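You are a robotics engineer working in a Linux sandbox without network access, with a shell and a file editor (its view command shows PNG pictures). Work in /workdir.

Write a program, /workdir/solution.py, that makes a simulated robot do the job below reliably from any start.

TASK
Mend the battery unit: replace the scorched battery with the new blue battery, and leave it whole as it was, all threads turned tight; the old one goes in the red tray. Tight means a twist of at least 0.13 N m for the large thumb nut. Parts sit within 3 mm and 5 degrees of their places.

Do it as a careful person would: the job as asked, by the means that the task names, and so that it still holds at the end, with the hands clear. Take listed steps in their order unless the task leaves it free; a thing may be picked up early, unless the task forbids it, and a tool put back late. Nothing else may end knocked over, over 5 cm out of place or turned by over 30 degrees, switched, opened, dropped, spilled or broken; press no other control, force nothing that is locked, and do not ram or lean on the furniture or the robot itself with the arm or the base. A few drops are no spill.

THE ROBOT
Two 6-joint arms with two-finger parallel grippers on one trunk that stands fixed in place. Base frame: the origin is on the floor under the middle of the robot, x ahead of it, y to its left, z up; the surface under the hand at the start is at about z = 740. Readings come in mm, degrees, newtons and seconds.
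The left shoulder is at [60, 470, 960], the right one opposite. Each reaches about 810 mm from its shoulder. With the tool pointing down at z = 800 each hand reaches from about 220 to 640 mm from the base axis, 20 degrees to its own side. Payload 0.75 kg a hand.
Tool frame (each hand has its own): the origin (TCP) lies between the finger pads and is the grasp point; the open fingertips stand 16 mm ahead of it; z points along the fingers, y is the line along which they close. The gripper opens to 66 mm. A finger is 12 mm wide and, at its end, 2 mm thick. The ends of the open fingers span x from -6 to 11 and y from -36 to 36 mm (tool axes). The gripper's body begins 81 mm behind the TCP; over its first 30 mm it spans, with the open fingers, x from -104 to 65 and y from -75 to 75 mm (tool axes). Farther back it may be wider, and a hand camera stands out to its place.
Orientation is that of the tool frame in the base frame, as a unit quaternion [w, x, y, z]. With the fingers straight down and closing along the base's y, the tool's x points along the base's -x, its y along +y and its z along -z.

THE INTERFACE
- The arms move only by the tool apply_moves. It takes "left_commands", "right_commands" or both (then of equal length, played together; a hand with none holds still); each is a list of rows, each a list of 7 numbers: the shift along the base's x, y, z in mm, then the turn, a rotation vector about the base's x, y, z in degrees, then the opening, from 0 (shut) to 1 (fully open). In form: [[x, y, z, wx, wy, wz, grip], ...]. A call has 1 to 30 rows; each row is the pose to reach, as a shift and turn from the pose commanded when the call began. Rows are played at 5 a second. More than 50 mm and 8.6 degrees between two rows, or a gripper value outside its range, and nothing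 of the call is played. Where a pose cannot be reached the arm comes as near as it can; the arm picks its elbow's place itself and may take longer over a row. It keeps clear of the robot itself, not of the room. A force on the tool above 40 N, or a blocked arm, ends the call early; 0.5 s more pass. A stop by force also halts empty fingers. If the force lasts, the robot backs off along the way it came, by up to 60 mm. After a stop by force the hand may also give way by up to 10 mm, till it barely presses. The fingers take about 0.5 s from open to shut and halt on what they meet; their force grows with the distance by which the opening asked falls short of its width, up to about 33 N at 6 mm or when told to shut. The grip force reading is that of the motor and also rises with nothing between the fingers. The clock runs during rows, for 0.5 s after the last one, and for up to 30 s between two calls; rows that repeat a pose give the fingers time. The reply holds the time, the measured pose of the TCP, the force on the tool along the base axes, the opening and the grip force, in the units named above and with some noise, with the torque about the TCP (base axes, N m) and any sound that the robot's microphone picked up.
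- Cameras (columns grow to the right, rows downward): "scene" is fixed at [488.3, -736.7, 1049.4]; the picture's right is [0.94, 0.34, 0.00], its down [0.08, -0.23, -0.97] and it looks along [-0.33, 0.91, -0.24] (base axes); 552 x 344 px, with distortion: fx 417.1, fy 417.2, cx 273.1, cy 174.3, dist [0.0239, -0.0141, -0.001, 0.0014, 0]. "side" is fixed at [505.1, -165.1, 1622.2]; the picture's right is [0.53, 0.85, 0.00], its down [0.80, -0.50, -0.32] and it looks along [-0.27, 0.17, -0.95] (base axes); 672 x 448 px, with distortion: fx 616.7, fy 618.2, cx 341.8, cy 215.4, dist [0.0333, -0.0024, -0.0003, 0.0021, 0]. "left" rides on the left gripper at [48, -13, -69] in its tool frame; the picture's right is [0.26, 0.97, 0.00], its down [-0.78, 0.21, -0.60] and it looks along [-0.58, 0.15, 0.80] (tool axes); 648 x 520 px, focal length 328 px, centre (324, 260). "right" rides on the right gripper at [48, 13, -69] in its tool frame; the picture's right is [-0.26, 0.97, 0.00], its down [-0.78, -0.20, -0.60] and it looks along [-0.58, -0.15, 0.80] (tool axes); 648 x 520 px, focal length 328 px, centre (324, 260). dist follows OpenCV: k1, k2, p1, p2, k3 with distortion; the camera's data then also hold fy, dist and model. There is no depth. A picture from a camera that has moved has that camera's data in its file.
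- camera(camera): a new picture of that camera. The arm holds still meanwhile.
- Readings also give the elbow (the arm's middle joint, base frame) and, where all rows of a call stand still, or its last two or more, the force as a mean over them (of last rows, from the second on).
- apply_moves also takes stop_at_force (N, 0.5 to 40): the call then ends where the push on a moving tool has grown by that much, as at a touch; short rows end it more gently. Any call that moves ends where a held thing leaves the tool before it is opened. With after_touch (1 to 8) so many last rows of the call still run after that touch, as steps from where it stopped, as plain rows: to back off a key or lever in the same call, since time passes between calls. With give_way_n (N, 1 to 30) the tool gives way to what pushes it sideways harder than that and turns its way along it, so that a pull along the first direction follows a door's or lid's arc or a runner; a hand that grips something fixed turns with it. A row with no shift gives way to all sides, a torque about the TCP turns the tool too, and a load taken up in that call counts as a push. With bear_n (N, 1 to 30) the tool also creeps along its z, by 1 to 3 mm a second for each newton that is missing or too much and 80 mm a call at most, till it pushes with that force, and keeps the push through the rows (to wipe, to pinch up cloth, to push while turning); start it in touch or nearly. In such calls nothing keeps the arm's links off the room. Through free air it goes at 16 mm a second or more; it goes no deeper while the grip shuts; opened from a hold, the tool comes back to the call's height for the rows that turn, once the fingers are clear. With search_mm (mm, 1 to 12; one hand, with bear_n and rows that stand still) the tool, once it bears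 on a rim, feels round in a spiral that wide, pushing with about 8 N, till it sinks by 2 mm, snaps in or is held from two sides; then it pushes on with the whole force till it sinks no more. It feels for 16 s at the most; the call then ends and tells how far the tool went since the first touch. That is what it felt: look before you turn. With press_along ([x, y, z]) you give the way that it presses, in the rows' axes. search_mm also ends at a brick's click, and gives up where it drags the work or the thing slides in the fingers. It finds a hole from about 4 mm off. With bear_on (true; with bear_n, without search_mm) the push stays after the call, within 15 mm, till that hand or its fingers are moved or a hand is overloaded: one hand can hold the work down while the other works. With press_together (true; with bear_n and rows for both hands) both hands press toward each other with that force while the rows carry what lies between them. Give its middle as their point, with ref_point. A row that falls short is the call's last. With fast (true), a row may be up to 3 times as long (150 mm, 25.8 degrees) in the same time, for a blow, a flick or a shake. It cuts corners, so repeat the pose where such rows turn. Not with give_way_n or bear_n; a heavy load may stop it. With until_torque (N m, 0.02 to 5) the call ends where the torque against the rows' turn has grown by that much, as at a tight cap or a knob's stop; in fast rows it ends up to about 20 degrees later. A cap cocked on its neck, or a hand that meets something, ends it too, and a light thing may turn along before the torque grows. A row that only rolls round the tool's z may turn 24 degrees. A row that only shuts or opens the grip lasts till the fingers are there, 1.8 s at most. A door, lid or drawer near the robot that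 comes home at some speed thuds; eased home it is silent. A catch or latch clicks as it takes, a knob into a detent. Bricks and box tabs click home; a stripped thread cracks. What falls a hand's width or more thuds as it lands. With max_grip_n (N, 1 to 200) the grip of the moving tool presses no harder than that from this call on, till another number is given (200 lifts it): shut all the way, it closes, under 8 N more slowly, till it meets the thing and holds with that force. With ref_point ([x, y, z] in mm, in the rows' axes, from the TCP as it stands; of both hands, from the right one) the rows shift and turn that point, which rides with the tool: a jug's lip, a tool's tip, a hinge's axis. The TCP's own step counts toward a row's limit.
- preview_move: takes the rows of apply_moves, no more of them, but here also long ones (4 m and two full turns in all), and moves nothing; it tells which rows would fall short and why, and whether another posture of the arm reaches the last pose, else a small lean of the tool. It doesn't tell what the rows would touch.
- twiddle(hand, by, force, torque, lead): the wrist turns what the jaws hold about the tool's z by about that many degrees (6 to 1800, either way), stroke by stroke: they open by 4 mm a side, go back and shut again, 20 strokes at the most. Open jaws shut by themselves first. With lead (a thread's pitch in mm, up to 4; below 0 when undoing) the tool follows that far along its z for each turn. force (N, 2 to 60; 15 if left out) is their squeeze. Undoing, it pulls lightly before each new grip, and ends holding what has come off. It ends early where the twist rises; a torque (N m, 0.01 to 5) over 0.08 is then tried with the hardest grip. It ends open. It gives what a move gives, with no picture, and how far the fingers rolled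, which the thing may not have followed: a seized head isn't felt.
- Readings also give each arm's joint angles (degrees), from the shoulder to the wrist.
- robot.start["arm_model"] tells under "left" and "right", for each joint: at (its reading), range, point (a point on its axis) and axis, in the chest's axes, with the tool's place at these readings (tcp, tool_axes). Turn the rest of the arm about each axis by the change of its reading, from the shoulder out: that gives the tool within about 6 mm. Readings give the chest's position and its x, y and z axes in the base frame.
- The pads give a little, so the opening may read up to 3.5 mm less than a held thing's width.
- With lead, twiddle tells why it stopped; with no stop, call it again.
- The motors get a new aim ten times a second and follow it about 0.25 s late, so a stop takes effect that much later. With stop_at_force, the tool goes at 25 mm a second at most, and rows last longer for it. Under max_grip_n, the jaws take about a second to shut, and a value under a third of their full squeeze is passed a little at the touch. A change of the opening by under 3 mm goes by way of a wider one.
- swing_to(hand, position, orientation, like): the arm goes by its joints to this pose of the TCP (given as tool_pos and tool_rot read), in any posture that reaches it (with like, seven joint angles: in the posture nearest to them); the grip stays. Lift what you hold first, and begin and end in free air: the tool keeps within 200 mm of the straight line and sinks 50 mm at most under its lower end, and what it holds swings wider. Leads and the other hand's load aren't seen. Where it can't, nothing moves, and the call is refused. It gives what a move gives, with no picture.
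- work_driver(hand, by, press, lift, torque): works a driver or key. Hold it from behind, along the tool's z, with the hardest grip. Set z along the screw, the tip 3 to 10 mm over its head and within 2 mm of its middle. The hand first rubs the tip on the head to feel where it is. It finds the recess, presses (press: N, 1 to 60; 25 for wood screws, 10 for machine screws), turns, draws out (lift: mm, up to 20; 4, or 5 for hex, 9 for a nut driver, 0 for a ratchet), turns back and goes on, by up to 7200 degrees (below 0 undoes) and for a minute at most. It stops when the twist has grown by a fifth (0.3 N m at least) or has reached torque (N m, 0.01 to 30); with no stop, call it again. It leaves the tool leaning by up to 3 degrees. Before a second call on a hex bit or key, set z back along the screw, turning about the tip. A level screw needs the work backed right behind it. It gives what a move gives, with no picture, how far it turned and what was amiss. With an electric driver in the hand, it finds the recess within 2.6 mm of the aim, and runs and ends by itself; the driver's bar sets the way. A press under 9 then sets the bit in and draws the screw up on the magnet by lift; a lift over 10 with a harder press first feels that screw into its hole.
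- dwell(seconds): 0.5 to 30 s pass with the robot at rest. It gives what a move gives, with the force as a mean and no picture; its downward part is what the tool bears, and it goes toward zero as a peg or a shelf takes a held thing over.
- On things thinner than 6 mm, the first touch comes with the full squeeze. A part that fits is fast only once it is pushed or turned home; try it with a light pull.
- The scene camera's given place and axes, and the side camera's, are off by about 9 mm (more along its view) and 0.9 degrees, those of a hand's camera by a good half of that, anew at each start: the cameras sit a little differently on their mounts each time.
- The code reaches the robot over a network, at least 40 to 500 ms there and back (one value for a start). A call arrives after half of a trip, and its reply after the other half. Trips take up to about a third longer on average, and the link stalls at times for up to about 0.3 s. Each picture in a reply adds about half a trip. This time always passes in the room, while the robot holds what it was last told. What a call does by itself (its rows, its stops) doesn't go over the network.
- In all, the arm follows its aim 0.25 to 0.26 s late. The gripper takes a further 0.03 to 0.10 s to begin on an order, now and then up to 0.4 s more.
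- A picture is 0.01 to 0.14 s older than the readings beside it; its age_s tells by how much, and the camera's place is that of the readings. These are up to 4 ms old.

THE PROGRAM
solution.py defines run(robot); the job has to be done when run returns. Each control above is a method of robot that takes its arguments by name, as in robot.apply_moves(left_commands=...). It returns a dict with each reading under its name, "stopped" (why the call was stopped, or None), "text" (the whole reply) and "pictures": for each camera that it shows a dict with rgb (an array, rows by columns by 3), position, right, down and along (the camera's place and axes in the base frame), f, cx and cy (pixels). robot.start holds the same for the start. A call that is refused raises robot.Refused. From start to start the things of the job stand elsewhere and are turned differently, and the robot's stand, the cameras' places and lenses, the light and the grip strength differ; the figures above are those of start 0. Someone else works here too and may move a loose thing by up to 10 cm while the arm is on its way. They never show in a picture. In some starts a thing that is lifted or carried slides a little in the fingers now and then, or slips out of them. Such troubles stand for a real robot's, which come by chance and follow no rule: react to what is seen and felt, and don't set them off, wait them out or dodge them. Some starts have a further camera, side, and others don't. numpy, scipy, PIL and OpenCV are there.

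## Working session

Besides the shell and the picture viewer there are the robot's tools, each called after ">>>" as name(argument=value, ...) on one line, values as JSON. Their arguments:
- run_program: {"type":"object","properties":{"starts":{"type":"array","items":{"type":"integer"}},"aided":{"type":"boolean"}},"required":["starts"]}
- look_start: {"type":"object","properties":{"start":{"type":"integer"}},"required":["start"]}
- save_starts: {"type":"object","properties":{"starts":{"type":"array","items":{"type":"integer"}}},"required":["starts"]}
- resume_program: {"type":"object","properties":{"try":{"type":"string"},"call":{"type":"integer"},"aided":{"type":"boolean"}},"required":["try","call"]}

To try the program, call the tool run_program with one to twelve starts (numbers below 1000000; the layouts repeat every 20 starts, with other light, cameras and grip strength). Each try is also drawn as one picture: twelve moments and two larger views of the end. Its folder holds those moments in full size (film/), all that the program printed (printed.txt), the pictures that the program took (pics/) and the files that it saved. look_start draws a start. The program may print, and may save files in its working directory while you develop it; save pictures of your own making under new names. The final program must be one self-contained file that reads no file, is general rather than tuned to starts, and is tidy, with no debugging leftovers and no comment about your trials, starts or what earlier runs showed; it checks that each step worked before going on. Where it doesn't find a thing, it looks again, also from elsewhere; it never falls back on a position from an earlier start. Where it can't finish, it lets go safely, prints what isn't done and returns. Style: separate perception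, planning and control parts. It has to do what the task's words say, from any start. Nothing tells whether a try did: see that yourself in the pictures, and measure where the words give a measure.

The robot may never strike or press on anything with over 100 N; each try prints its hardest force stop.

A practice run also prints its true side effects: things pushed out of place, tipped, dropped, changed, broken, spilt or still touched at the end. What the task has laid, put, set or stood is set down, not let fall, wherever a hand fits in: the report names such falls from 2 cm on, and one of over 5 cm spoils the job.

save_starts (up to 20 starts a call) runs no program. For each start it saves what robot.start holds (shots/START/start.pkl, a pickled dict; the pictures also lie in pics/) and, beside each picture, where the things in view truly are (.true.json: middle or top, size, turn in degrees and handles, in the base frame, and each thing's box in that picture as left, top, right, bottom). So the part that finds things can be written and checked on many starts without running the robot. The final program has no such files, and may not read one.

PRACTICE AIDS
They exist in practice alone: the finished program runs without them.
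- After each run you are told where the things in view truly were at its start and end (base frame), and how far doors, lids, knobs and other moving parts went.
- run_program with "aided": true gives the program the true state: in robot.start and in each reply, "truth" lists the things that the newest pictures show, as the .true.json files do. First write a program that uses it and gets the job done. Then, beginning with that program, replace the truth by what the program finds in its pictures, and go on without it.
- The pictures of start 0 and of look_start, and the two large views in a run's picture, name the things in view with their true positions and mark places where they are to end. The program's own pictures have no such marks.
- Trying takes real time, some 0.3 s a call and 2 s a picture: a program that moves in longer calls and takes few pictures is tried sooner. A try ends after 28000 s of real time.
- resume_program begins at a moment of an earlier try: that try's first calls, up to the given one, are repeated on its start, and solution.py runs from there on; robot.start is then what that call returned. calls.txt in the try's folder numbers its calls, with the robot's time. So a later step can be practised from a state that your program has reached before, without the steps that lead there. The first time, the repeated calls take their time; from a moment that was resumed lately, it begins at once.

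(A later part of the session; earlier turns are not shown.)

>>> run_program(starts=[30,34,36,37,38,39,40,41,42,43,45,51], aided=true)

```text
start 30: the program ran to its end; ended at 1033 s after 525 calls; force stops 0; side effects: none; picture: runs/059_start30/film.png
truly, at the start (base frame, mm): blue battery middle [415.0, 44.0, 763.0], turned -90.0 degrees; blue battery middle [472.0, 211.0, 749.0], turned -17.0 degrees; yellow clamp bar middle [415.0, 10.0, 778.0], turned -90.0 degrees; large thumb nut middle [415.0, 10.0, 789.0], turned -90.0 degrees; scorched battery middle [415.0, -24.0, 763.0], turned -90.0 degrees; red tray top [383.0, -196.0, 744.0], turned -88.0 degrees; red tray middle [383.0, -196.0, 753.0], turned -88.0 degrees; battery unit case middle [415.0, 10.0, 765.0], turned -90.0 degrees; insulating tape middle [545.0, 90.0, 749.0], turned -90.0 degrees; red plug middle [451.0, -360.0, 746.0], turned -90.0 degrees; parts bin middle [640.0, -50.0, 802.0], turned -90.0 degrees; steel parts dish middle [620.0, 200.0, 761.0], turned -90.0 degrees; small screw middle [631.0, 190.0, 756.0], turned 23.0 degrees; red lead middle [365.0, -410.0, 743.0]; pencil middle [635.0, -195.0, 744.0], turned 8.0 degrees; tester's TEST key middle [575.0, 357.0, 764.0], slid to -0.0 (shut 0.0, open 2.0)
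truly, at the end (base frame, mm): blue battery middle [402.0, 42.0, 763.0], turned -82.0 degrees; blue battery middle [411.0, -25.0, 763.0], turned 97.0 degrees; yellow clamp bar middle [406.0, 9.0, 778.0], turned -82.0 degrees; large thumb nut middle [405.0, 9.0, 789.0], turned 166.0 degrees; scorched battery middle [386.0, -194.0, 753.0], turned -88.0 degrees; red tray top [384.0, -195.0, 744.0], turned -88.0 degrees; red lead middle [365.0, -410.0, 743.0]; red plug middle [451.0, -360.0, 746.0], turned -90.0 degrees; red tray middle [384.0, -195.0, 753.0], turned -88.0 degrees; red plug middle [451.0, -460.0, 746.0], turned -90.0 degrees; white plug middle [450.0, -512.0, 746.0], turned -90.0 degrees; cell tester's contact clip middle [565.0, 383.0, 770.0], turned to -0.0 degrees (shut 0.0, open 100.0); tester's TEST key middle [575.0, 357.0, 764.0], slid to -0.0 (shut 0.0, open 2.0); yellow plug middle [452.0, -564.0, 746.0], turned -90.0 degrees; cell tester middle [595.0, 380.0, 754.0], turned -96.0 degrees; small circuit board middle [550.0, 520.0, 744.0], turned -83.0 degrees
truly, parts that move: tester's TEST key slides from 0 (shut) to 2 (open) mm: -0 at the start, -0 to -0 on the way, -0 at the end; cell tester's contact clip turns from 0 (shut) to 100 (open) degrees: -0 at the start, -0 to -0 on the way, -0 at the end
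Trying to take off the thumb nut: the fingers have slid off the thumb nut.
The thumb nut is tight at about 0.28 N m.
The battery unit is mended.

start 34: the program ran to its end; ended at 637 s after 318 calls; force stops 0; side effects: none; picture: runs/059_start34/film.png
truly, at the start (base frame, mm): blue battery middle [365.0, -56.0, 763.0], turned -90.0 degrees; blue battery middle [336.0, 43.0, 749.0], turned 6.0 degrees; yellow clamp bar middle [365.0, -90.0, 778.0], turned -90.0 degrees; large thumb nut middle [365.0, -90.0, 789.0], turned -90.0 degrees; scorched battery middle [365.0, -124.0, 763.0], turned -90.0 degrees; red tray top [393.0, -262.0, 744.0], turned -92.0 degrees; red tray middle [393.0, -262.0, 753.0], turned -92.0 degrees; red plug middle [401.0, -460.0, 746.0], turned -90.0 degrees; battery unit case middle [365.0, -90.0, 765.0], turned -90.0 degrees; pencil middle [585.0, -295.0, 744.0], turned 8.0 degrees; red lead middle [315.0, -510.0, 743.0]; red plug middle [401.0, -560.0, 746.0], turned -90.0 degrees; insulating tape middle [495.0, -10.0, 749.0], turned -90.0 degrees; parts bin middle [590.0, -150.0, 802.0], turned -90.0 degrees; white plug middle [400.0, -612.0, 746.0], turned -90.0 degrees; steel parts dish middle [570.0, 100.0, 761.0], turned -90.0 degrees
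truly, at the end (base frame, mm): blue battery middle [366.0, -54.0, 763.0], turned -90.0 degrees; blue battery middle [366.0, -121.0, 763.0], turned 90.0 degrees; yellow clamp bar middle [366.0, -88.0, 778.0], turned -90.0 degrees; large thumb nut middle [366.0, -88.0, 789.0], turned 8.0 degrees; scorched battery middle [394.0, -262.0, 753.0], turned -107.0 degrees; red tray top [394.0, -262.0, 744.0], turned -92.0 degrees; red tray middle [394.0, -262.0, 753.0], turned -92.0 degrees; red plug middle [401.0, -460.0, 746.0], turned -90.0 degrees; red lead middle [315.0, -510.0, 743.0]; cell tester's contact clip middle [515.0, 283.0, 770.0], turned to -0.0 degrees (shut 0.0, open 100.0); tester's TEST key middle [525.0, 257.0, 764.0], slid to -0.0 (shut 0.0, open 2.0); small circuit board middle [500.0, 420.0, 744.0], turned -83.0 degrees; cell tester middle [545.0, 280.0, 754.0], turned -96.0 degrees; battery unit case middle [366.0, -88.0, 765.0], turned -90.0 degrees; rechargeable cell middle [538.0, 375.0, 742.0], turned -66.0 degrees; red plug middle [401.0, -560.0, 746.0], turned -90.0 degrees
truly, parts that move: cell tester's contact clip turns from 0 (shut) to 100 (open) degrees: -0 at the start, -0 to -0 on the way, -0 at the end; tester's TEST key slides from 0 (shut) to 2 (open) mm: -0 at the start, -0 to -0 on the way, -0 at the end; cell charger's contact clip turns from 0 (shut) to 100 (open) degrees: -0 at the start, -0 to -0 on the way, -0 at the end
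The thumb nut is tight at about 0.26 N m.
The battery unit is mended.

start 36: the program ran to its end; ended at 668 s after 353 calls; force stops 0; side effects: none; picture: runs/059_start36/film.png
truly, at the start (base frame, mm): blue battery middle [315.0, 44.0, 763.0], turned -90.0 degrees; blue battery middle [253.0, 198.0, 749.0], turned -156.0 degrees; yellow clamp bar middle [315.0, 10.0, 778.0], turned -90.0 degrees; large thumb nut middle [315.0, 10.0, 789.0], turned -90.0 degrees; scorched battery middle [315.0, -24.0, 763.0], turned -90.0 degrees; red tray top [287.0, -163.0, 744.0], turned -74.0 degrees; red tray middle [287.0, -163.0, 753.0], turned -74.0 degrees; insulating tape middle [445.0, 90.0, 749.0], turned -90.0 degrees; battery unit case middle [315.0, 10.0, 765.0], turned -90.0 degrees; small screw middle [499.0, 179.0, 756.0], turned 70.0 degrees; steel parts dish middle [520.0, 200.0, 761.0], turned -90.0 degrees; parts bin middle [540.0, -50.0, 802.0], turned -90.0 degrees; red plug middle [351.0, -360.0, 746.0], turned -90.0 degrees; pencil middle [535.0, -195.0, 744.0], turned 8.0 degrees; tester's TEST key middle [475.0, 357.0, 764.0], slid to -0.0 (shut 0.0, open 2.0); cell tester's contact clip middle [465.0, 383.0, 770.0], turned to -0.0 degrees (shut 0.0, open 100.0)
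truly, at the end (base frame, mm): blue battery middle [315.0, 46.0, 763.0], turned -90.0 degrees; blue battery middle [315.0, -21.0, 763.0], turned 90.0 degrees; yellow clamp bar middle [315.0, 12.0, 778.0], turned -90.0 degrees; large thumb nut middle [315.0, 12.0, 789.0], turned 69.0 degrees; scorched battery middle [288.0, -162.0, 753.0], turned -89.0 degrees; red tray top [287.0, -163.0, 744.0], turned -74.0 degrees; red plug middle [351.0, -360.0, 746.0], turned -90.0 degrees; red lead middle [265.0, -410.0, 743.0]; cell tester's contact clip middle [465.0, 383.0, 770.0], turned to -0.0 degrees (shut 0.0, open 100.0); red plug middle [351.0, -460.0, 746.0], turned -90.0 degrees; tester's TEST key middle [475.0, 357.0, 764.0], slid to -0.0 (shut 0.0, open 2.0); red tray middle [287.0, -163.0, 753.0], turned -74.0 degrees; white plug middle [350.0, -512.0, 746.0], turned -90.0 degrees; cell tester middle [495.0, 380.0, 754.0], turned -96.0 degrees; rechargeable cell middle [488.0, 475.0, 742.0], turned -66.0 degrees; yellow plug middle [352.0, -564.0, 746.0], turned -90.0 degrees
truly, parts that move: tester's TEST key slides from 0 (shut) to 2 (open) mm: -0 at the start, -0 to -0 on the way, -0 at the end; cell tester's contact clip turns from 0 (shut) to 100 (open) degrees: -0 at the start, -0 to -0 on the way, -0 at the end
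The thumb nut is tight at about 0.30 N m.
The battery unit is mended.

start 37: the program ran to its end; ended at 756 s after 405 calls; force stops 0; side effects: none; picture: runs/059_start37/film.png
truly, at the start (base frame, mm): blue battery middle [365.0, 94.0, 763.0], turned -90.0 degrees; blue battery middle [405.0, 315.0, 749.0], turned 60.0 degrees; yellow clamp bar middle [365.0, 60.0, 778.0], turned -90.0 degrees; large thumb nut middle [365.0, 60.0, 789.0], turned -90.0 degrees; scorched battery middle [365.0, 26.0, 763.0], turned -90.0 degrees; red tray top [354.0, -121.0, 744.0], turned -92.0 degrees; red tray middle [354.0, -121.0, 753.0], turned -92.0 degrees; battery unit case middle [365.0, 60.0, 765.0], turned -90.0 degrees; insulating tape middle [495.0, 140.0, 749.0], turned -90.0 degrees; parts bin middle [590.0, 0.0, 802.0], turned -90.0 degrees; steel parts dish middle [570.0, 250.0, 761.0], turned -90.0 degrees; tester's TEST key middle [525.0, 407.0, 764.0], slid to -0.0 (shut 0.0, open 2.0); pencil middle [585.0, -145.0, 744.0], turned 8.0 degrees; cell tester's contact clip middle [515.0, 433.0, 770.0], turned to -0.0 degrees (shut 0.0, open 100.0); red plug middle [401.0, -310.0, 746.0], turned -90.0 degrees; cell tester middle [545.0, 430.0, 754.0], turned -96.0 degrees
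truly, at the end (base frame, mm): blue battery middle [364.0, 94.0, 763.0], turned -93.0 degrees; blue battery middle [360.0, 25.0, 763.0], turned -93.0 degrees; yellow clamp bar middle [362.0, 59.0, 778.0], turned -93.0 degrees; large thumb nut middle [362.0, 60.0, 789.0], turned 115.0 degrees; scorched battery middle [355.0, -120.0, 753.0], turned -92.0 degrees; red tray top [354.0, -121.0, 744.0], turned -92.0 degrees; red lead middle [315.0, -360.0, 743.0]; red plug middle [401.0, -310.0, 746.0], turned -90.0 degrees; red plug middle [401.0, -410.0, 746.0], turned -90.0 degrees; white plug middle [400.0, -462.0, 746.0], turned -90.0 degrees; yellow plug middle [402.0, -514.0, 746.0], turned -90.0 degrees; red tray middle [354.0, -121.0, 753.0], turned -92.0 degrees; cell tester's contact clip middle [515.0, 433.0, 770.0], turned to -0.0 degrees (shut 0.0, open 100.0); tester's TEST key middle [525.0, 407.0, 764.0], slid to -0.0 (shut 0.0, open 2.0); cell tester middle [545.0, 430.0, 754.0], turned -96.0 degrees; small screw middle [561.0, 271.0, 756.0], turned -24.0 degrees
truly, parts that move: tester's TEST key slides from 0 (shut) to 2 (open) mm: -0 at the start, -0 to -0 on the way, -0 at the end; cell tester's contact clip turns from 0 (shut) to 100 (open) degrees: -0 at the start, -0 to -0 on the way, -0 at the end
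Trying to put in the new battery: the new battery has slipped out of the fingers.
Trying to put on the thumb nut: the thumb nut has slipped out of the fingers.
The thumb nut is tight at about 0.23 N m.
The battery unit is mended.

start 38: the program ran to its end; ended at 768 s after 436 calls; force stops 0; side effects: none; picture: runs/059_start38/film.png
truly, at the start (base frame, mm): blue battery middle [415.0, 44.0, 763.0], turned -90.0 degrees; blue battery middle [426.0, 186.0, 749.0], turned -126.0 degrees; yellow clamp bar middle [415.0, 10.0, 778.0], turned -90.0 degrees; large thumb nut middle [415.0, 10.0, 789.0], turned -90.0 degrees; scorched battery middle [415.0, -24.0, 763.0], turned -90.0 degrees; red tray top [382.0, -140.0, 744.0], turned -89.0 degrees; battery unit case middle [415.0, 10.0, 765.0], turned -90.0 degrees; red tray middle [382.0, -140.0, 753.0], turned -89.0 degrees; insulating tape middle [545.0, 90.0, 749.0], turned -90.0 degrees; small screw middle [611.0, 222.0, 756.0], turned -24.0 degrees; steel parts dish middle [620.0, 200.0, 761.0], turned -90.0 degrees; small screw middle [631.0, 190.0, 756.0], turned 23.0 degrees; tester's TEST key middle [574.0, 357.0, 764.0], slid to -0.0 (shut 0.0, open 2.0); cell tester's contact clip middle [565.0, 383.0, 770.0], turned to -0.0 degrees (shut 0.0, open 100.0)
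truly, at the end (base frame, mm): blue battery middle [413.0, 45.0, 763.0], turned -90.0 degrees; blue battery middle [413.0, -23.0, 763.0], turned -90.0 degrees; yellow clamp bar middle [413.0, 11.0, 778.0], turned -90.0 degrees; large thumb nut middle [413.0, 11.0, 789.0], turned -52.0 degrees; scorched battery middle [384.0, -139.0, 753.0], turned -90.0 degrees; red tray top [382.0, -140.0, 744.0], turned -89.0 degrees; red lead middle [365.0, -410.0, 743.0]; red plug middle [451.0, -360.0, 746.0], turned -90.0 degrees; red plug middle [451.0, -460.0, 746.0], turned -90.0 degrees; red tray middle [382.0, -140.0, 753.0], turned -89.0 degrees; cell tester's contact clip middle [565.0, 383.0, 770.0], turned to -0.0 degrees (shut 0.0, open 100.0); tester's TEST key middle [574.0, 357.0, 764.0], slid to -0.0 (shut 0.0, open 2.0); yellow plug middle [453.0, -564.0, 746.0], turned -90.0 degrees; cell tester middle [595.0, 380.0, 754.0], turned -96.0 degrees; small circuit board middle [550.0, 520.0, 744.0], turned -83.0 degrees; small screw middle [611.0, 222.0, 756.0], turned -24.0 degrees
truly, parts that move: tester's TEST key slides from 0 (shut) to 2 (open) mm: -0 at the start, -0 to -0 on the way, -0 at the end; cell tester's contact clip turns from 0 (shut) to 100 (open) degrees: -0 at the start, -0 to -0 on the way, -0 at the end
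Trying to put in the new battery: the new battery has slipped out of the fingers.
Trying to put in the new battery: the new battery has slipped out of the fingers.
The thumb nut is tight at about 0.30 N m.
The battery unit is mended.

start 39: the program ran to its end; ended at 672 s after 357 calls; force stops 0; side effects: none; picture: runs/059_start39/film.png
truly, at the start (base frame, mm): blue battery middle [415.0, 94.0, 763.0], turned -90.0 degrees; blue battery middle [301.0, 214.0, 749.0], turned -163.0 degrees; yellow clamp bar middle [415.0, 60.0, 778.0], turned -90.0 degrees; large thumb nut middle [415.0, 60.0, 789.0], turned -90.0 degrees; scorched battery middle [415.0, 26.0, 763.0], turned -90.0 degrees; red tray top [392.0, -107.0, 744.0], turned -84.0 degrees; battery unit case middle [415.0, 60.0, 765.0], turned -90.0 degrees; red tray middle [392.0, -107.0, 753.0], turned -84.0 degrees; insulating tape middle [545.0, 140.0, 749.0], turned -90.0 degrees; small screw middle [611.0, 271.0, 756.0], turned -24.0 degrees; steel parts dish middle [620.0, 250.0, 761.0], turned -90.0 degrees; tester's TEST key middle [575.0, 407.0, 764.0], slid to -0.0 (shut 0.0, open 2.0); cell tester's contact clip middle [565.0, 433.0, 770.0], turned to -0.0 degrees (shut 0.0, open 100.0); red plug middle [451.0, -310.0, 746.0], turned -90.0 degrees; red lead middle [365.0, -360.0, 743.0]; cell tester middle [595.0, 430.0, 754.0], turned -96.0 degrees
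truly, at the end (base frame, mm): blue battery middle [415.0, 93.0, 763.0], turned -91.0 degrees; blue battery middle [414.0, 24.0, 763.0], turned 89.0 degrees; yellow clamp bar middle [415.0, 58.0, 778.0], turned -91.0 degrees; large thumb nut middle [414.0, 59.0, 789.0], turned -7.0 degrees; scorched battery middle [392.0, -107.0, 753.0], turned -84.0 degrees; red tray top [392.0, -107.0, 744.0], turned -84.0 degrees; red lead middle [365.0, -360.0, 743.0]; red plug middle [451.0, -310.0, 746.0], turned -90.0 degrees; red plug middle [451.0, -410.0, 746.0], turned -90.0 degrees; white plug middle [450.0, -462.0, 746.0], turned -90.0 degrees; yellow plug middle [452.0, -514.0, 746.0], turned -90.0 degrees; red tray middle [392.0, -107.0, 753.0], turned -84.0 degrees; cell tester's contact clip middle [565.0, 433.0, 770.0], turned to -0.0 degrees (shut 0.0, open 100.0); tester's TEST key middle [575.0, 407.0, 764.0], slid to -0.0 (shut 0.0, open 2.0); battery unit case middle [414.0, 59.0, 765.0], turned -91.0 degrees; cell tester middle [595.0, 430.0, 754.0], turned -96.0 degrees
truly, parts that move: tester's TEST key slides from 0 (shut) to 2 (open) mm: -0 at the start, -0 to -0 on the way, -0 at the end; cell tester's contact clip turns from 0 (shut) to 100 (open) degrees: -0 at the start, -0 to -0 on the way, -0 at the end
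Trying to put in the new battery: the new battery has been moved.
The thumb nut is tight at about 0.32 N m.
The battery unit is mended.

start 40: the program ran to its end; ended at 837 s after 389 calls; force stops 0; side effects: none; picture: runs/059_start40/film.png
truly, at the start (base frame, mm): blue battery middle [415.0, 44.0, 763.0], turned -90.0 degrees; blue battery middle [423.0, 148.0, 749.0], turned -24.0 degrees; yellow clamp bar middle [415.0, 10.0, 778.0], turned -90.0 degrees; large thumb nut middle [415.0, 10.0, 789.0], turned -90.0 degrees; scorched battery middle [415.0, -24.0, 763.0], turned -90.0 degrees; red tray top [347.0, -196.0, 744.0], turned -94.0 degrees; red tray middle [347.0, -196.0, 753.0], turned -94.0 degrees; battery unit case middle [415.0, 10.0, 765.0], turned -90.0 degrees; insulating tape middle [545.0, 90.0, 749.0], turned -90.0 degrees; red plug middle [451.0, -360.0, 746.0], turned -90.0 degrees; red lead middle [365.0, -410.0, 743.0]; steel parts dish middle [620.0, 200.0, 761.0], turned -90.0 degrees; parts bin middle [640.0, -50.0, 802.0], turned -90.0 degrees; pencil middle [635.0, -195.0, 744.0], turned 8.0 degrees; cell tester's contact clip middle [565.0, 383.0, 770.0], turned to -0.0 degrees (shut 0.0, open 100.0)
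truly, at the end (base frame, mm): blue battery middle [416.0, 44.0, 763.0], turned -90.0 degrees; blue battery middle [416.0, -24.0, 763.0], turned -90.0 degrees; yellow clamp bar middle [416.0, 11.0, 778.0], turned -90.0 degrees; large thumb nut middle [416.0, 11.0, 789.0], turned -29.0 degrees; scorched battery middle [351.0, -193.0, 753.0], turned 85.0 degrees; red tray top [347.0, -196.0, 744.0], turned -94.0 degrees; red lead middle [365.0, -410.0, 743.0]; red tray middle [347.0, -196.0, 753.0], turned -94.0 degrees; red plug middle [451.0, -360.0, 746.0], turned -90.0 degrees; red plug middle [451.0, -460.0, 746.0], turned -90.0 degrees; white plug middle [450.0, -512.0, 746.0], turned -90.0 degrees; cell tester's contact clip middle [565.0, 383.0, 770.0], turned to -0.0 degrees (shut 0.0, open 100.0); tester's TEST key middle [575.0, 357.0, 764.0], slid to -0.0 (shut 0.0, open 2.0); yellow plug middle [452.0, -564.0, 746.0], turned -90.0 degrees; cell tester middle [595.0, 380.0, 754.0], turned -96.0 degrees; small circuit board middle [550.0, 520.0, 744.0], turned -83.0 degrees
truly, parts that move: cell tester's contact clip turns from 0 (shut) to 100 (open) degrees: -0 at the start, -0 to -0 on the way, -0 at the end; tester's TEST key slides from 0 (shut) to 2 (open) mm: -0 at the start, -0 to -0 on the way, -0 at the end
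Trying to lay the scorched battery in the tray: the scorched battery has slipped out of the fingers.
Trying to put in the new battery: the new battery has slipped out of the fingers.
The thumb nut is tight at about 0.30 N m.
The battery unit is mended.

start 41: the program ran to its end; ended at 736 s after 367 calls; force stops 0; side effects: none; picture: runs/059_start41/film.png
truly, at the start (base frame, mm): blue battery middle [415.0, 44.0, 763.0], turned -90.0 degrees; blue battery middle [421.0, 207.0, 749.0], turned -166.0 degrees; yellow clamp bar middle [415.0, 10.0, 778.0], turned -90.0 degrees; large thumb nut middle [415.0, 10.0, 789.0], turned -90.0 degrees; scorched battery middle [415.0, -24.0, 763.0], turned -90.0 degrees; red tray top [360.0, -160.0, 744.0], turned -110.0 degrees; red tray middle [360.0, -160.0, 753.0], turned -110.0 degrees; red plug middle [451.0, -360.0, 746.0], turned -90.0 degrees; battery unit case middle [415.0, 10.0, 765.0], turned -90.0 degrees; red lead middle [365.0, -410.0, 743.0]; pencil middle [635.0, -195.0, 744.0], turned 8.0 degrees; parts bin middle [640.0, -50.0, 802.0], turned -90.0 degrees; red plug middle [451.0, -460.0, 746.0], turned -90.0 degrees; insulating tape middle [545.0, 90.0, 749.0], turned -90.0 degrees; white plug middle [450.0, -512.0, 746.0], turned -90.0 degrees; used adapter board middle [695.0, -35.0, 748.0], turned -104.0 degrees
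truly, at the end (base frame, mm): blue battery middle [413.0, 46.0, 763.0], turned -91.0 degrees; blue battery middle [413.0, -21.0, 763.0], turned -91.0 degrees; yellow clamp bar middle [413.0, 12.0, 778.0], turned -91.0 degrees; large thumb nut middle [413.0, 12.0, 789.0], turned 130.0 degrees; scorched battery middle [361.0, -158.0, 753.0], turned -111.0 degrees; red tray top [360.0, -160.0, 744.0], turned -110.0 degrees; red lead middle [365.0, -410.0, 743.0]; red plug middle [451.0, -360.0, 746.0], turned -90.0 degrees; red tray middle [360.0, -160.0, 753.0], turned -110.0 degrees; red plug middle [451.0, -460.0, 746.0], turned -90.0 degrees; white plug middle [450.0, -512.0, 746.0], turned -90.0 degrees; cell tester's contact clip middle [565.0, 383.0, 770.0], turned to -0.0 degrees (shut 0.0, open 100.0); yellow plug middle [452.0, -564.0, 746.0], turned -90.0 degrees; cell tester middle [595.0, 380.0, 754.0], turned -96.0 degrees; battery unit case middle [413.0, 12.0, 765.0], turned -91.0 degrees; insulating tape middle [545.0, 90.0, 749.0], turned -90.0 degrees
truly, parts that move: cell tester's contact clip turns from 0 (shut) to 100 (open) degrees: -0 at the start, -0 to -0 on the way, -0 at the end; tester's TEST key slides from 0 (shut) to 2 (open) mm: -0 at the start, -0 to -0 on the way, -0 at the end
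Trying to put on the clamp bar: the clamp bar has been moved.
The thumb nut is tight at about 0.28 N m.
The battery unit is mended.

start 42: the program ran to its end; ended at 671 s after 345 calls; force stops 0; side effects: none; picture: runs/059_start42/film.png
truly, at the start (base frame, mm): blue battery middle [415.0, 44.0, 763.0], turned -90.0 degrees; blue battery middle [325.0, 168.0, 749.0], turned 113.0 degrees; yellow clamp bar middle [415.0, 10.0, 778.0], turned -90.0 degrees; large thumb nut middle [415.0, 10.0, 789.0], turned -90.0 degrees; scorched battery middle [415.0, -24.0, 763.0], turned -90.0 degrees; red tray top [398.0, -155.0, 744.0], turned -83.0 degrees; red tray middle [398.0, -155.0, 753.0], turned -83.0 degrees; battery unit case middle [415.0, 10.0, 765.0], turned -90.0 degrees; red plug middle [451.0, -360.0, 746.0], turned -90.0 degrees; red lead middle [365.0, -410.0, 743.0]; parts bin middle [640.0, -50.0, 802.0], turned -90.0 degrees; insulating tape middle [545.0, 90.0, 749.0], turned -90.0 degrees; pencil middle [635.0, -195.0, 744.0], turned 8.0 degrees
truly, at the end (base frame, mm): blue battery middle [415.0, 47.0, 763.0], turned -94.0 degrees; blue battery middle [411.0, -21.0, 763.0], turned -94.0 degrees; yellow clamp bar middle [413.0, 13.0, 778.0], turned -94.0 degrees; large thumb nut middle [413.0, 14.0, 789.0], turned -104.0 degrees; scorched battery middle [401.0, -151.0, 753.0], turned -99.0 degrees; red tray top [398.0, -155.0, 744.0], turned -83.0 degrees; red lead middle [365.0, -410.0, 743.0]; red plug middle [451.0, -360.0, 746.0], turned -90.0 degrees; red plug middle [451.0, -460.0, 746.0], turned -90.0 degrees; red tray middle [398.0, -155.0, 753.0], turned -83.0 degrees; white plug middle [450.0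, -512.0, 746.0], turned -90.0 degrees; tester's TEST key middle [575.0, 357.0, 764.0], slid to -0.0 (shut 0.0, open 2.0); yellow plug middle [452.0, -564.0, 746.0], turned -90.0 degrees; cell tester middle [595.0, 380.0, 754.0], turned -96.0 degrees; small screw middle [611.0, 221.0, 756.0], turned -24.0 degrees; battery unit case middle [413.0, 14.0, 765.0], turned -94.0 degrees
truly, parts that move: cell tester's contact clip turns from 0 (shut) to 100 (open) degrees: -0 at the start, -0 to -0 on the way, -0 at the end; tester's TEST key slides from 0 (shut) to 2 (open) mm: -0 at the start, -0 to -0 on the way, -0 at the end
The thumb nut is tight at about 0.33 N m.
The battery unit is mended.

start 43: the program ran to its end; ended at 676 s after 357 calls; force stops 0; side effects: none; picture: runs/059_start43/film.png
truly, at the start (base frame, mm): blue battery middle [365.0, -6.0, 763.0], turned -90.0 degrees; blue battery middle [390.0, 198.0, 749.0], turned 107.0 degrees; yellow clamp bar middle [365.0, -40.0, 778.0], turned -90.0 degrees; large thumb nut middle [365.0, -40.0, 789.0], turned -90.0 degrees; scorched battery middle [365.0, -74.0, 763.0], turned -90.0 degrees; red tray top [330.0, -222.0, 744.0], turned -96.0 degrees; battery unit case middle [365.0, -40.0, 765.0], turned -90.0 degrees; insulating tape middle [495.0, 40.0, 749.0], turned -90.0 degrees; red tray middle [330.0, -222.0, 753.0], turned -96.0 degrees; steel parts dish middle [570.0, 150.0, 761.0], turned -90.0 degrees; tester's TEST key middle [525.0, 307.0, 764.0], slid to -0.0 (shut 0.0, open 2.0); cell tester's contact clip middle [515.0, 333.0, 770.0], turned to -0.0 degrees (shut 0.0, open 100.0); cell tester middle [545.0, 330.0, 754.0], turned -96.0 degrees; parts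 bin middle [590.0, -100.0, 802.0], turned -90.0 degrees; red plug middle [401.0, -410.0, 746.0], turned -90.0 degrees; pencil middle [585.0, -245.0, 744.0], turned 8.0 degrees
truly, at the end (base frame, mm): blue battery middle [365.0, -7.0, 763.0], turned -90.0 degrees; blue battery middle [364.0, -76.0, 763.0], turned -90.0 degrees; yellow clamp bar middle [365.0, -41.0, 778.0], turned -90.0 degrees; large thumb nut middle [364.0, -41.0, 789.0], turned 68.0 degrees; scorched battery middle [331.0, -222.0, 753.0], turned -97.0 degrees; red tray top [330.0, -222.0, 744.0], turned -96.0 degrees; red tray middle [330.0, -222.0, 753.0], turned -96.0 degrees; red plug middle [401.0, -410.0, 746.0], turned -90.0 degrees; red lead middle [315.0, -460.0, 743.0]; cell tester's contact clip middle [515.0, 333.0, 770.0], turned to -0.0 degrees (shut 0.0, open 100.0); tester's TEST key middle [525.0, 307.0, 764.0], slid to -0.0 (shut 0.0, open 2.0); red plug middle [401.0, -510.0, 746.0], turned -90.0 degrees; cell tester middle [545.0, 330.0, 754.0], turned -96.0 degrees; small circuit board middle [500.0, 470.0, 744.0], turned -83.0 degrees; white plug middle [400.0, -562.0, 746.0], turned -90.0 degrees; rechargeable cell middle [538.0, 425.0, 742.0], turned -66.0 degrees
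truly, parts that move: tester's TEST key slides from 0 (shut) to 2 (open) mm: -0 at the start, -0 to -0 on the way, -0 at the end; cell tester's contact clip turns from 0 (shut) to 100 (open) degrees: -0 at the start, -0 to -0 on the way, -0 at the end
The thumb nut is tight at about 0.27 N m.
The battery unit is mended.

start 45: the program ran to its end; ended at 701 s after 368 calls; force stops 0; side effects: none; picture: runs/059_start45/film.png
truly, at the start (base frame, mm): blue battery middle [315.0, 44.0, 763.0], turned -90.0 degrees; blue battery middle [306.0, 151.0, 749.0], turned 166.0 degrees; yellow clamp bar middle [315.0, 10.0, 778.0], turned -90.0 degrees; large thumb nut middle [315.0, 10.0, 789.0], turned -90.0 degrees; scorched battery middle [315.0, -24.0, 763.0], turned -90.0 degrees; red tray top [301.0, -187.0, 744.0], turned -92.0 degrees; battery unit case middle [315.0, 10.0, 765.0], turned -90.0 degrees; insulating tape middle [445.0, 90.0, 749.0], turned -90.0 degrees; red tray middle [301.0, -187.0, 753.0], turned -92.0 degrees; small screw middle [499.0, 179.0, 756.0], turned 70.0 degrees; small screw middle [511.0, 221.0, 756.0], turned -24.0 degrees; steel parts dish middle [520.0, 200.0, 761.0], turned -90.0 degrees; small screw middle [531.0, 190.0, 756.0], turned 23.0 degrees; parts bin middle [540.0, -50.0, 802.0], turned -90.0 degrees; tester's TEST key middle [475.0, 357.0, 764.0], slid to -0.0 (shut 0.0, open 2.0); pencil middle [535.0, -195.0, 744.0], turned 8.0 degrees
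truly, at the end (base frame, mm): blue battery middle [314.0, 47.0, 763.0], turned -91.0 degrees; blue battery middle [313.0, -21.0, 763.0], turned 89.0 degrees; yellow clamp bar middle [314.0, 13.0, 778.0], turned -91.0 degrees; large thumb nut middle [313.0, 13.0, 789.0], turned -157.0 degrees; scorched battery middle [302.0, -187.0, 753.0], turned -92.0 degrees; red tray top [301.0, -187.0, 744.0], turned -92.0 degrees; red plug middle [351.0, -360.0, 746.0], turned -90.0 degrees; red lead middle [265.0, -410.0, 743.0]; red plug middle [351.0, -460.0, 746.0], turned -90.0 degrees; cell tester's contact clip middle [465.0, 383.0, 770.0], turned to -0.0 degrees (shut 0.0, open 100.0); red tray middle [301.0, -187.0, 753.0], turned -92.0 degrees; tester's TEST key middle [475.0, 357.0, 764.0], slid to -0.0 (shut 0.0, open 2.0); white plug middle [350.0, -512.0, 746.0], turned -90.0 degrees; cell tester middle [495.0, 380.0, 754.0], turned -96.0 degrees; small screw middle [511.0, 221.0, 756.0], turned -24.0 degrees; yellow plug middle [352.0, -564.0, 746.0], turned -90.0 degrees
truly, parts that move: tester's TEST key slides from 0 (shut) to 2 (open) mm: -0 at the start, -0 to -0 on the way, -0 at the end; cell tester's contact clip turns from 0 (shut) to 100 (open) degrees: -0 at the start, -0 to -0 on the way, -0 at the end
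Trying to put in the new battery: the new battery has been moved.
The thumb nut is tight at about 0.35 N m.
The battery unit is mended.

start 51: the program ran to its end; ended at 793 s after 399 calls; force stops 0; side effects: none; picture: runs/059_start51/film.png
truly, at the start (base frame, mm): blue battery middle [465.0, -6.0, 763.0], turned -90.0 degrees; blue battery middle [515.0, 170.0, 749.0], turned 37.0 degrees; yellow clamp bar middle [465.0, -40.0, 778.0], turned -90.0 degrees; large thumb nut middle [465.0, -40.0, 789.0], turned -90.0 degrees; scorched battery middle [465.0, -74.0, 763.0], turned -90.0 degrees; red tray top [423.0, -196.0, 744.0], turned -84.0 degrees; red tray middle [423.0, -196.0, 753.0], turned -84.0 degrees; battery unit case middle [465.0, -40.0, 765.0], turned -90.0 degrees; insulating tape middle [595.0, 40.0, 749.0], turned -90.0 degrees; red plug middle [501.0, -410.0, 746.0], turned -90.0 degrees; red lead middle [415.0, -460.0, 743.0]; parts bin middle [690.0, -100.0, 802.0], turned -90.0 degrees
truly, at the end (base frame, mm): blue battery middle [461.0, -10.0, 763.0], turned -89.0 degrees; blue battery middle [462.0, -78.0, 763.0], turned -89.0 degrees; yellow clamp bar middle [462.0, -44.0, 778.0], turned -90.0 degrees; large thumb nut middle [461.0, -44.0, 789.0], turned 155.0 degrees; scorched battery middle [425.0, -194.0, 753.0], turned -99.0 degrees; red tray top [423.0, -196.0, 744.0], turned -84.0 degrees; red tray middle [423.0, -196.0, 753.0], turned -84.0 degrees; red lead middle [415.0, -460.0, 743.0]; red plug middle [501.0, -410.0, 746.0], turned -90.0 degrees; red plug middle [501.0, -510.0, 746.0], turned -90.0 degrees; cell tester's contact clip middle [615.0, 333.0, 770.0], turned to -0.0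 degrees (shut 0.0, open 100.0); tester's TEST key middle [624.0, 307.0, 764.0], slid to -0.0 (shut 0.0, open 2.0); white plug middle [501.0, -562.0, 746.0], turned -90.0 degrees; battery unit case middle [461.0, -44.0, 765.0], turned -89.0 degrees; small circuit board middle [600.0, 470.0, 744.0], turned -83.0 degrees; cell tester middle [645.0, 330.0, 754.0], turned -96.0 degrees
truly, parts that move: cell tester's contact clip turns from 0 (shut) to 100 (open) degrees: -0 at the start, -0 to -0 on the way, -0 at the end; tester's TEST key slides from 0 (shut) to 2 (open) mm: -0 at the start, -0 to -0 on the way, -0 at the end
Trying to take off the thumb nut: the thumb nut has slipped out of the fingers.
Trying to put in the new battery: the new battery isn't where it was.
The thumb nut is tight at about 0.30 N m.
The battery unit is mended.
```

```bash
cd /workdir && grep -v "^    fit\|^look\|candidate\|^mount\|nut z" runs/059_start30/notes.txt | cut -c1-150 | awk '{ if ($1=="rise"||$1=="twist"||$1=="grip"||$1=="pull") {printf "%s; ", $0; n=1} else {if(n)print ""; n=0; print} }' | head -60; cat tools/drift2.py | head -30
```

```text
== take off the thumb nut call 17 t 27.60
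rise 0.57; grip [-0.94  0.97 -1.11]; rise 1.34; grip [ 0.57 -0.39  0.61]; rise 2.04; grip [-0.24  0.34 -0.09]; rise 2.85; grip [-0.07  0.61 -1.31]; rise 3.36; grip [-0.56  0.62 -0.5 ]; rise 4.13; grip [ 1.12 -0.67  1.12]; pull 0.50; rise 4.79; grip [-0.06 -0.39 -1.45]; pull 1.80; rise 5.40; grip [ 0.85 -0.19  0.47]; 
!! Trying to take off the thumb nut: the fingers have slid off the thumb nut.
call 91
== take off the thumb nut call 92 t 185.70
rise 4.67; grip [ 0.19 -0.85  0.07]; pull 1.81; rise 4.72; grip [-0.19  0.07  0.2 ]; pull 0.21; rise 4.58; grip [-0.66  0.89 -1.99]; pull 0.41; rise 5.27; grip [-0.49  0.07 -1.37]; pull 0.70; rise 5.50; grip [ 0.32 -0.19  0.14]; pull 0.40; rise 5.56; grip [-0.47  0.51 -1.26]; pull 1.32; rise 5.80; grip [-0.35  0.87 -1.14]; pull 0.30; rise 5.62; grip [-1.   -0.8   0.71]; pull 0.91; rise 6.61; grip [-0.05 -0.3   0.83]; pull 1.21; rise 6.22; grip [-0.8  -0.26 -1.09]; pull 1.11; rise 5.58; grip [-0.3  -0.01 -0.61]; pull 0.61; rise 5.71; grip [-0.41 -0.21 -2.46]; pull 1.22; rise 6.04; grip [-0.31  0.29 -1.28]; pull 0.21; rise 6.24; grip [-0.07  0.82 -0.54]; pull 3.42; 
case rise -0.08
case rise -0.03
in hand [-0.93  0.32 13.78] [ 1.97 -0.72] 21.10
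park thumb nut [-60. 140.   6.] -90.18 135.57
down thumb nut -0.72 -0.72
    nut 0 0.91 [349.49 143.79 746.  ] 0.00 [0.]
   identify thumb nut [(0, np.float64(0.91), [349.0, 144.0, 746.0])]
== take off the clamp bar call 275 t 544.00
at clamp bar [ 0.3   0.03  0.04  0.06 -0.2  -0.12]
case rise -0.21
in hand [ 1.36  0.13 12.67] [-0.28 -0.41] 27.30
park clamp bar [-20. 210.   5.] 11.04 165.09
down clamp bar -0.80 -0.80
== lay the scorched battery in the tray call 294 t 583.00
fetch scorched battery 0 right False 28 roll 139.00 tilt 0.00
at scorched battery [ 0.12  0.92  1.31  0.   -0.07  0.09]
in hand [17.73 -0.27 17.53] [-0.18  0.55] 36.30
down scorched battery 0.01 0.00
== put in the new battery call 315 t 631.70
fetch new battery 0 left True 85 roll -74.00 tilt 0.00
at new battery [ 0.77  0.2  -0.57  0.18  0.31  0.04]
in hand [18.77  0.03 12.36] [-0.03 -0.7 ] 36.30
park new battery [-100.     0.     9.5] 102.84 83.47
down new battery -0.07 -0.11
fetch new battery 0 right False 24 roll 39.00 tilt 0.00
at new battery [-0.13 -0.69 -1.33  0.06  0.2  -0.18]
in hand [18.63 -0.19 11.46] [-0.57  0.39] 36.30
line up [-0.73  0.78  0.48 -0.07 -0.09  0.09]
pass 9.60 (0 0 0) ([-0.19 -0.02  5.79] 0.20 -0.15)
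home 4.54 ([0.06 0.02 5.73] 0.12 -0.21)
seated ([ 0.31 -0.12  0.79] 0.61 -0.34)
== put on the clamp bar call 364 t 741.30
fetch clamp bar 0 left False 80 roll 139.00 tilt 0.00
at clamp bar [ 0.14  0.65  0.34 -0.1  -0.13  0.35]
in hand [ 3.51  0.25 12.66] [0.19 0.02] 27.30
line up [ 0.39  0.53  0.13 -0.11  0.17 -0.03]
pass 17.00 (0 0 0) ([-0.86  0.9  10.66] 0.13 -0.05)
pass 8.00 (0 0 0) ([-0.75  0.76  0.43] 0.49 0.16)
home 0.00 ([-0.49  0.42 -0.24] 0.13 -0.04)
seated ([0.04 0.44 0.28] 0.82 0.08)
== put on the thumb nut call 394 t 805.10
fetch thumb nut 0 left False 59 roll 93.00 tilt 0.00
    nut 0 0.83 [349.7  143.69 746.  ] 0.00 [0.]
   identify thumb nut [(0, np.float64(0.83), [350.0, 144.0, 746.0])]
    nut 0 0.74 [350.84 143.99 746.  ] 0.00 [0.]
   identify thumb nut [(0, np.float64(0.74), [351.0, 144.0, 746.0])]
at thumb nut [ 0.79 -0.67  0.17  0.05 -0.16 -0.15]
in hand [ 2.74  0.23 13.26] [-0.29 -0.08] 22.80
line up [ 0.1  -0.13 -0.49 -0.41  0.19 -0.18]
on stud [-0.56  0.83  5.01]
pull 0.20; 
== turn the thumb nut tight call 417 t 856.50
rise 5.16; grip [ 0.23 -0.24  0.99]; rise 4.83; grip [-0.01 -0.52  0.53]; rise 4.44; grip [-0.53  0.95 -0.47]; rise 3.75; grip [ 0.31 -0.86 -1.21]; rise 2.75; grip [-0.2  -0.13 -1.49]; rise 2.30; grip [-0.    0.16  1.19]; twist -134 0.09 0.15 21.30; twist -140 0.11 0.16 21.30; twist -146 0.16 0.19 21.30; rise 1.85; grip [-1.04  0.39 -1.14]; twist 160 0.16 0.21 21.60; twist 154 0.23 0.28 21.60; twist 149 0.28 0.38 21.60; rise 1.06; 
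!! The thumb nut is tight at about 0.28 N m.
"""drift2.py runs: where the case was pushed"""
from dev import *
for run in sys.argv[1:]:
    L=pickle.load(open('../runs/'+run+'/log.pkl','rb')); last=None; out=[]
    steps=[(int(l.split('call ')[1].split()[0]),l[3:].split(' call')[0]) for l in open('../runs/'+run+'/notes.txt') if l.startswith('==')]
    for i,(n,k,r) in enumerate(L):
        for x in (r.get('truth') or []) if n=='camera' else []:
            if 'unit case' in x['name']:
                c=np.array(x['centre'][:2])
                if last is not None and np.abs(c-last).max()>0: out.append(([s for j,s in steps if j<=i][-1][-14:],(c-last).astype(int).tolist()))
                last=c
    d={}
    for s,v in out: d.setdefault(s,[]).append('%d,%d'%tuple(v))
    print(run,d)
```

```bash
cd /workdir && sed -n '/^class Arm/,$p' src/k_arm.py
```

```text
class Arm:
    """One arm.  Each joint sags and trails its aim by its friction, so the aim is led by that much."""

    TRAIL = np.array([0.11, 0.88, 0.22, 0.09, 0.09, 0.05])
    SAG = np.array([0.0, -1.5, -0.45, 0.0, 0.0, 0.0])
    SCATTER = np.array([0.08, 0.12, 0.14, 0.08, 0.1, 0.1])
    MOUNTS = {"left": pose((48.5, -12.5, -67.9), turn((-31.2, -23.95, 72.45))),
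              "right": pose((48.5, 12.5, -70.3), turn((-25.75, -33.35, 100.82)))}

    def __init__(self, rig, side):
        self.rig, self.side = rig, side
        self.kinematics = Kinematics(rig.robot.start, side)
        self.mount = self.MOUNTS[side]    # the camera in the tool frame
        self.error = np.zeros(15)         # of the readings, as the Registration has it
        self.sag = self.SAG.copy()
        self.lead = -np.sign(self.SAG) * self.TRAIL
        self.aim = self.joints + self.sag + self.lead
        self.grip = 1.0

    def reading(self, name):
        return self.rig.readings[f"{self.side}_{name}"]

    @property
    def joints(self):
        return np.array(self.reading("joint angles"), float)[self.kinematics.moving]

    @property
    def gap(self):
        return float(self.reading("finger_gap"))

    @property
    def place(self):
        return np.array(self.reading("tool_pos"), float)

    def true_pose(self, joints, place):
        """The tool's pose that goes with these readings."""
        offsets, foot, passing = np.split(self.error, (6, 9))
        forward = self.kinematics.forward
        return moved(pose(place - forward(joints)[0][:3, 3] + foot) @ forward(joints + offsets)[0], passing)

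    @property
    def tool(self):
        return self.true_pose(self.joints, self.place)

    @property
    def roll_sense(self):
        """+1 where the last joint turns the tool anticlockwise, seen from above."""
        return np.sign(self.kinematics.forward(self.joints)[1][5, 5])

    @property
    def roll_angle(self):
        return self.roll_sense * self.joints[5]

    @property
    def roll_trail(self):
        """How far the last joint's aim lies ahead of it, anticlockwise."""
        return self.roll_sense * (self.aim - self.joints)[5]

    def _stretch(self, tools):
        """From the shoulder to the wrist, for any number of tool poses."""
        k = self.kinematics
        return tools[..., :3, 3] - self.error[6:9] - k.hand_length * tools[..., :3, 2] - k.shoulder

    def spare_reach(self, tools):
        """How much farther the arm could stretch."""
        return self.kinematics.span - np.linalg.norm(self._stretch(tools), axis=-1)

    def shoulder_spent(self, tools):
        """Whether the shoulder would have to lower the arm beyond its end."""
        k, stretch = self.kinematics, self._stretch(tools)
        outward, up = np.linalg.norm(stretch[..., :2], axis=-1) - k.lowest_elbow[0], stretch[..., 2] - k.lowest_elbow[1]
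        return (np.hypot(outward, up) > k.forearm) & (up < 0)

    def roll_at(self, tools):
        """About the roll_angle that goes with tool poses that point down."""
        stretch = self._stretch(tools)
        facing = np.arctan2(-tools[..., 1, 0], -tools[..., 0, 0])
        return wrap(np.degrees(facing - np.arctan2(stretch[..., 1], stretch[..., 0])))

    def within_reach(self, tool, spare=12.0):
        """The pose, drawn level toward the shoulder as far as need be."""
        stretch = self._stretch(tool)
        excess = length(stretch[:2]) - np.sqrt((self.kinematics.span - spare) ** 2 - stretch[2] ** 2)
        return pose((*(-max(excess, 0.0) * unit(stretch[:2])), 0.0)) @ tool

    def _spaced(self, aims):
        """The aims, with more put in wherever a step is longer than a row may be."""
        spaced, forward = [], self.kinematics.forward
        for before, aim in zip([self.aim] + aims, aims):
            step = motion(forward(before)[0], forward(aim)[0])
            turning = 8.0 if np.abs(aim - before)[:5].max() > 0.01 else 23.0
            count = int(max(length(step[:3]) / 46, length(step[3:]) / turning)) + 1
            spaced += list(np.linspace(before, aim, count + 1)[1:])
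        return spaced

    def _play(self, aims, **options):
        """Send joint aims as rows; returns why a call was stopped or fell short, or None."""
        k, slack = self.kinematics, self.aim - self.joints - self.lead
        aims = self._spaced([np.clip(aim, k.lowest + 0.5, k.highest - 0.5) for aim in aims])
        for first in range(0, len(aims), 30):
            origin, part = k.forward(self.aim)[0], aims[first:first + 30]
            rows = [[*motion(origin, k.forward(aim)[0]).tolist(), self.grip] for aim in part]
            reply = self.rig.call("apply_moves", **{f"{self.side}_commands": rows}, **options)
            stopped = reply["stopped"] or next((name for name in reply if OUT_OF_REACH in name), None)
            self.aim = part[-1]
            if stopped:
                self.aim, self.lead = self.joints + self.sag, np.zeros(6)
                return stopped
        self.lead = np.clip(self.aim - self.joints - slack, -self.TRAIL, self.TRAIL)
        return None

    def _led(self, path):
        """Aims that make the joints follow the path, and each joint's lead at its end."""
        aims, lead, before = [], self.lead, self.joints
        for joints in path:
            change = joints - before
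            going = np.abs(change) > 0.06
            lead = np.where(going, np.sign(change) * self.TRAIL, lead)
            before = np.where(going, joints, before)
            aims.append(before + self.sag + lead)
        return aims, lead

    def posture(self, target):
        """Joint angles with which the tool truly has the target pose; the wrist keeps its way of bending."""
        k, start = self.kinematics, self.joints + self.error[:6]
        target = moved(k.forward(start)[0], motion(self.tool, target))
        joints = k.solve(target, start)
        if joints[4] < 0:
            joints = k.solve(target, joints * (1, 1, 1, 1, -1, 1) + (0, 0, 0, 180, 0, 180))
        return wrap(joints - self.error[:6])

    def _path(self, targets, stride):
        """Joint angles along straight lines through the targets, slowing down at the end."""
        k, start, path = self.kinematics, self.joints, []
        for target in targets:
            end = self.posture(target)
            first, last = k.forward(start)[0][:3, 3], k.forward(end)[0][:3, 3]
            turning = max(np.abs(end - start)[3:].max(), *(length(k.forward(joints)[1][3:] @ (end - start))
                                                           for joints in (start, end)))
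            count = int(max(length(last - first) / stride, turning / 6)) + 1
            finish = (0.5, 0.15, 0.0) if target is targets[-1] else (0.0,)
            for share in np.r_[np.arange(1, count), count - np.array(finish)] / count:
                between = start + share * (end - start)
                path.append(k.solve(pose(first + share * (last - first), k.forward(between)[0][:3, :3]), between))
            start = end
        return path

    def swing(self, position):
        """Go to a pose in free air by the robot's own means, which makes the commanded pose known."""
        self.rig.call("swing_to", hand=self.side, position=position.tolist(),
                      orientation=[0.0, 0.0, 1.0, 0.0], like=self.reading("joint angles"))
        self.aim = self.kinematics.solve(hand_pose(position), self.joints)
        self.lead = np.clip(self.aim - self.joints - self.sag, -self.TRAIL, self.TRAIL)

    def travel(self, *targets, stride=25.0, wait=3, touching=False):
        """Move in straight lines; returns why the move was stopped, or None."""
        start = self.joints
        aims, lead = self._led(self._path(targets, stride))
        stopped = self._play(aims + aims[-1:] * wait)
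        if not stopped:
            went = np.abs(self.joints - start) > 0.4
            self.lead = np.where(went, lead, self.lead)
            if wait >= 3 and not touching:
                self.sag += 0.25 * went * np.clip(self.aim - self.joints - self.lead - self.sag, -1, 1)
        return stopped

    def _trim(self, miss, tolerance):
        """The change of those joints that are worth moving for this miss."""
        jacobian = self.kinematics.forward(self.joints)[1] / tolerance[:, None]
        miss, best, change = miss / tolerance, np.inf, np.zeros(6)
        for bits in range(1, 64):
            choice = np.flatnonzero([bits >> j & 1 for j in range(6)])
            columns = jacobian[:, choice]
            step = np.linalg.solve(columns.T @ columns + 0.5 * np.eye(len(choice)), columns.T @ miss)
            cost = (np.sum((miss - columns @ step) ** 2) + 0.5 * step @ step
                    + np.sum((columns * self.SCATTER[choice]) ** 2))
            if cost < best:
                best, change = cost, np.zeros(6)
                change[choice] = step
        return change

    def settle(self, target, tolerance, tries=8):
        """Close in on the target in steps that fall a little short."""
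        tolerance = np.array(tolerance, float)
        for _ in range(tries):
            miss = motion(self.tool, target)
            if np.abs(miss / tolerance).max() < 1:
                return True
            start, change = self.joints, self._trim(miss, tolerance)
            way = np.sign(change)
            pulling = way * np.maximum(self.lead * way, 0.8 * self.TRAIL) + 0.7 * change
            resting = np.clip(self.lead, -0.7 * self.TRAIL, 0.7 * self.TRAIL)
            self._play([self.aim - self.lead + np.where(way != 0, pulling, resting)] * 5)
            self.lead = np.where((self.joints - start) * way > 0.15, way * self.TRAIL, self.lead)
        return np.abs(motion(self.tool, target) / tolerance).max() < 1

    def set_grip(self, opening, **options):
        self.grip = float(np.clip(opening, 0.0, 1.0))
        return self._play([self.aim], **options)

    def roll(self, angle, stride=22.0, wait=1, **options):
        """Turn the last joint alone, anticlockwise seen from above."""
        count = int(abs(angle) / stride) + 1
        step = np.eye(6)[5] * self.roll_sense * angle / count
        return self._play([self.aim + step * min(n + 1, count) for n in range(count + wait)], **options)

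    def _bearing(self, shift):
        """The aim with which the tool would rest this far from where it is held now."""
        k = self.kinematics
        return k.solve(pose(shift) @ k.forward(self.joints)[0], self.joints) + self.sag

    def bear(self, depth):
        """Let the arm go slack but for a downward push, as if it were to sink so deep."""
        return self._play([self._bearing((0, 0, -depth))] * 3)

    def pull(self, height):
        """Pull straight up with the big joints alone, so that a thing that stays isn't dragged aside."""
        lifting = self.kinematics.forward(self.joints)[1][2] * (0, 1, 1, 0, 0, 0)
        change = height * lifting / (lifting @ lifting) + np.sign(lifting) * self.TRAIL
        return self._play([self.joints + self.sag + share * change for share in (0.5, 0.75, 1, 1, 1)])
```

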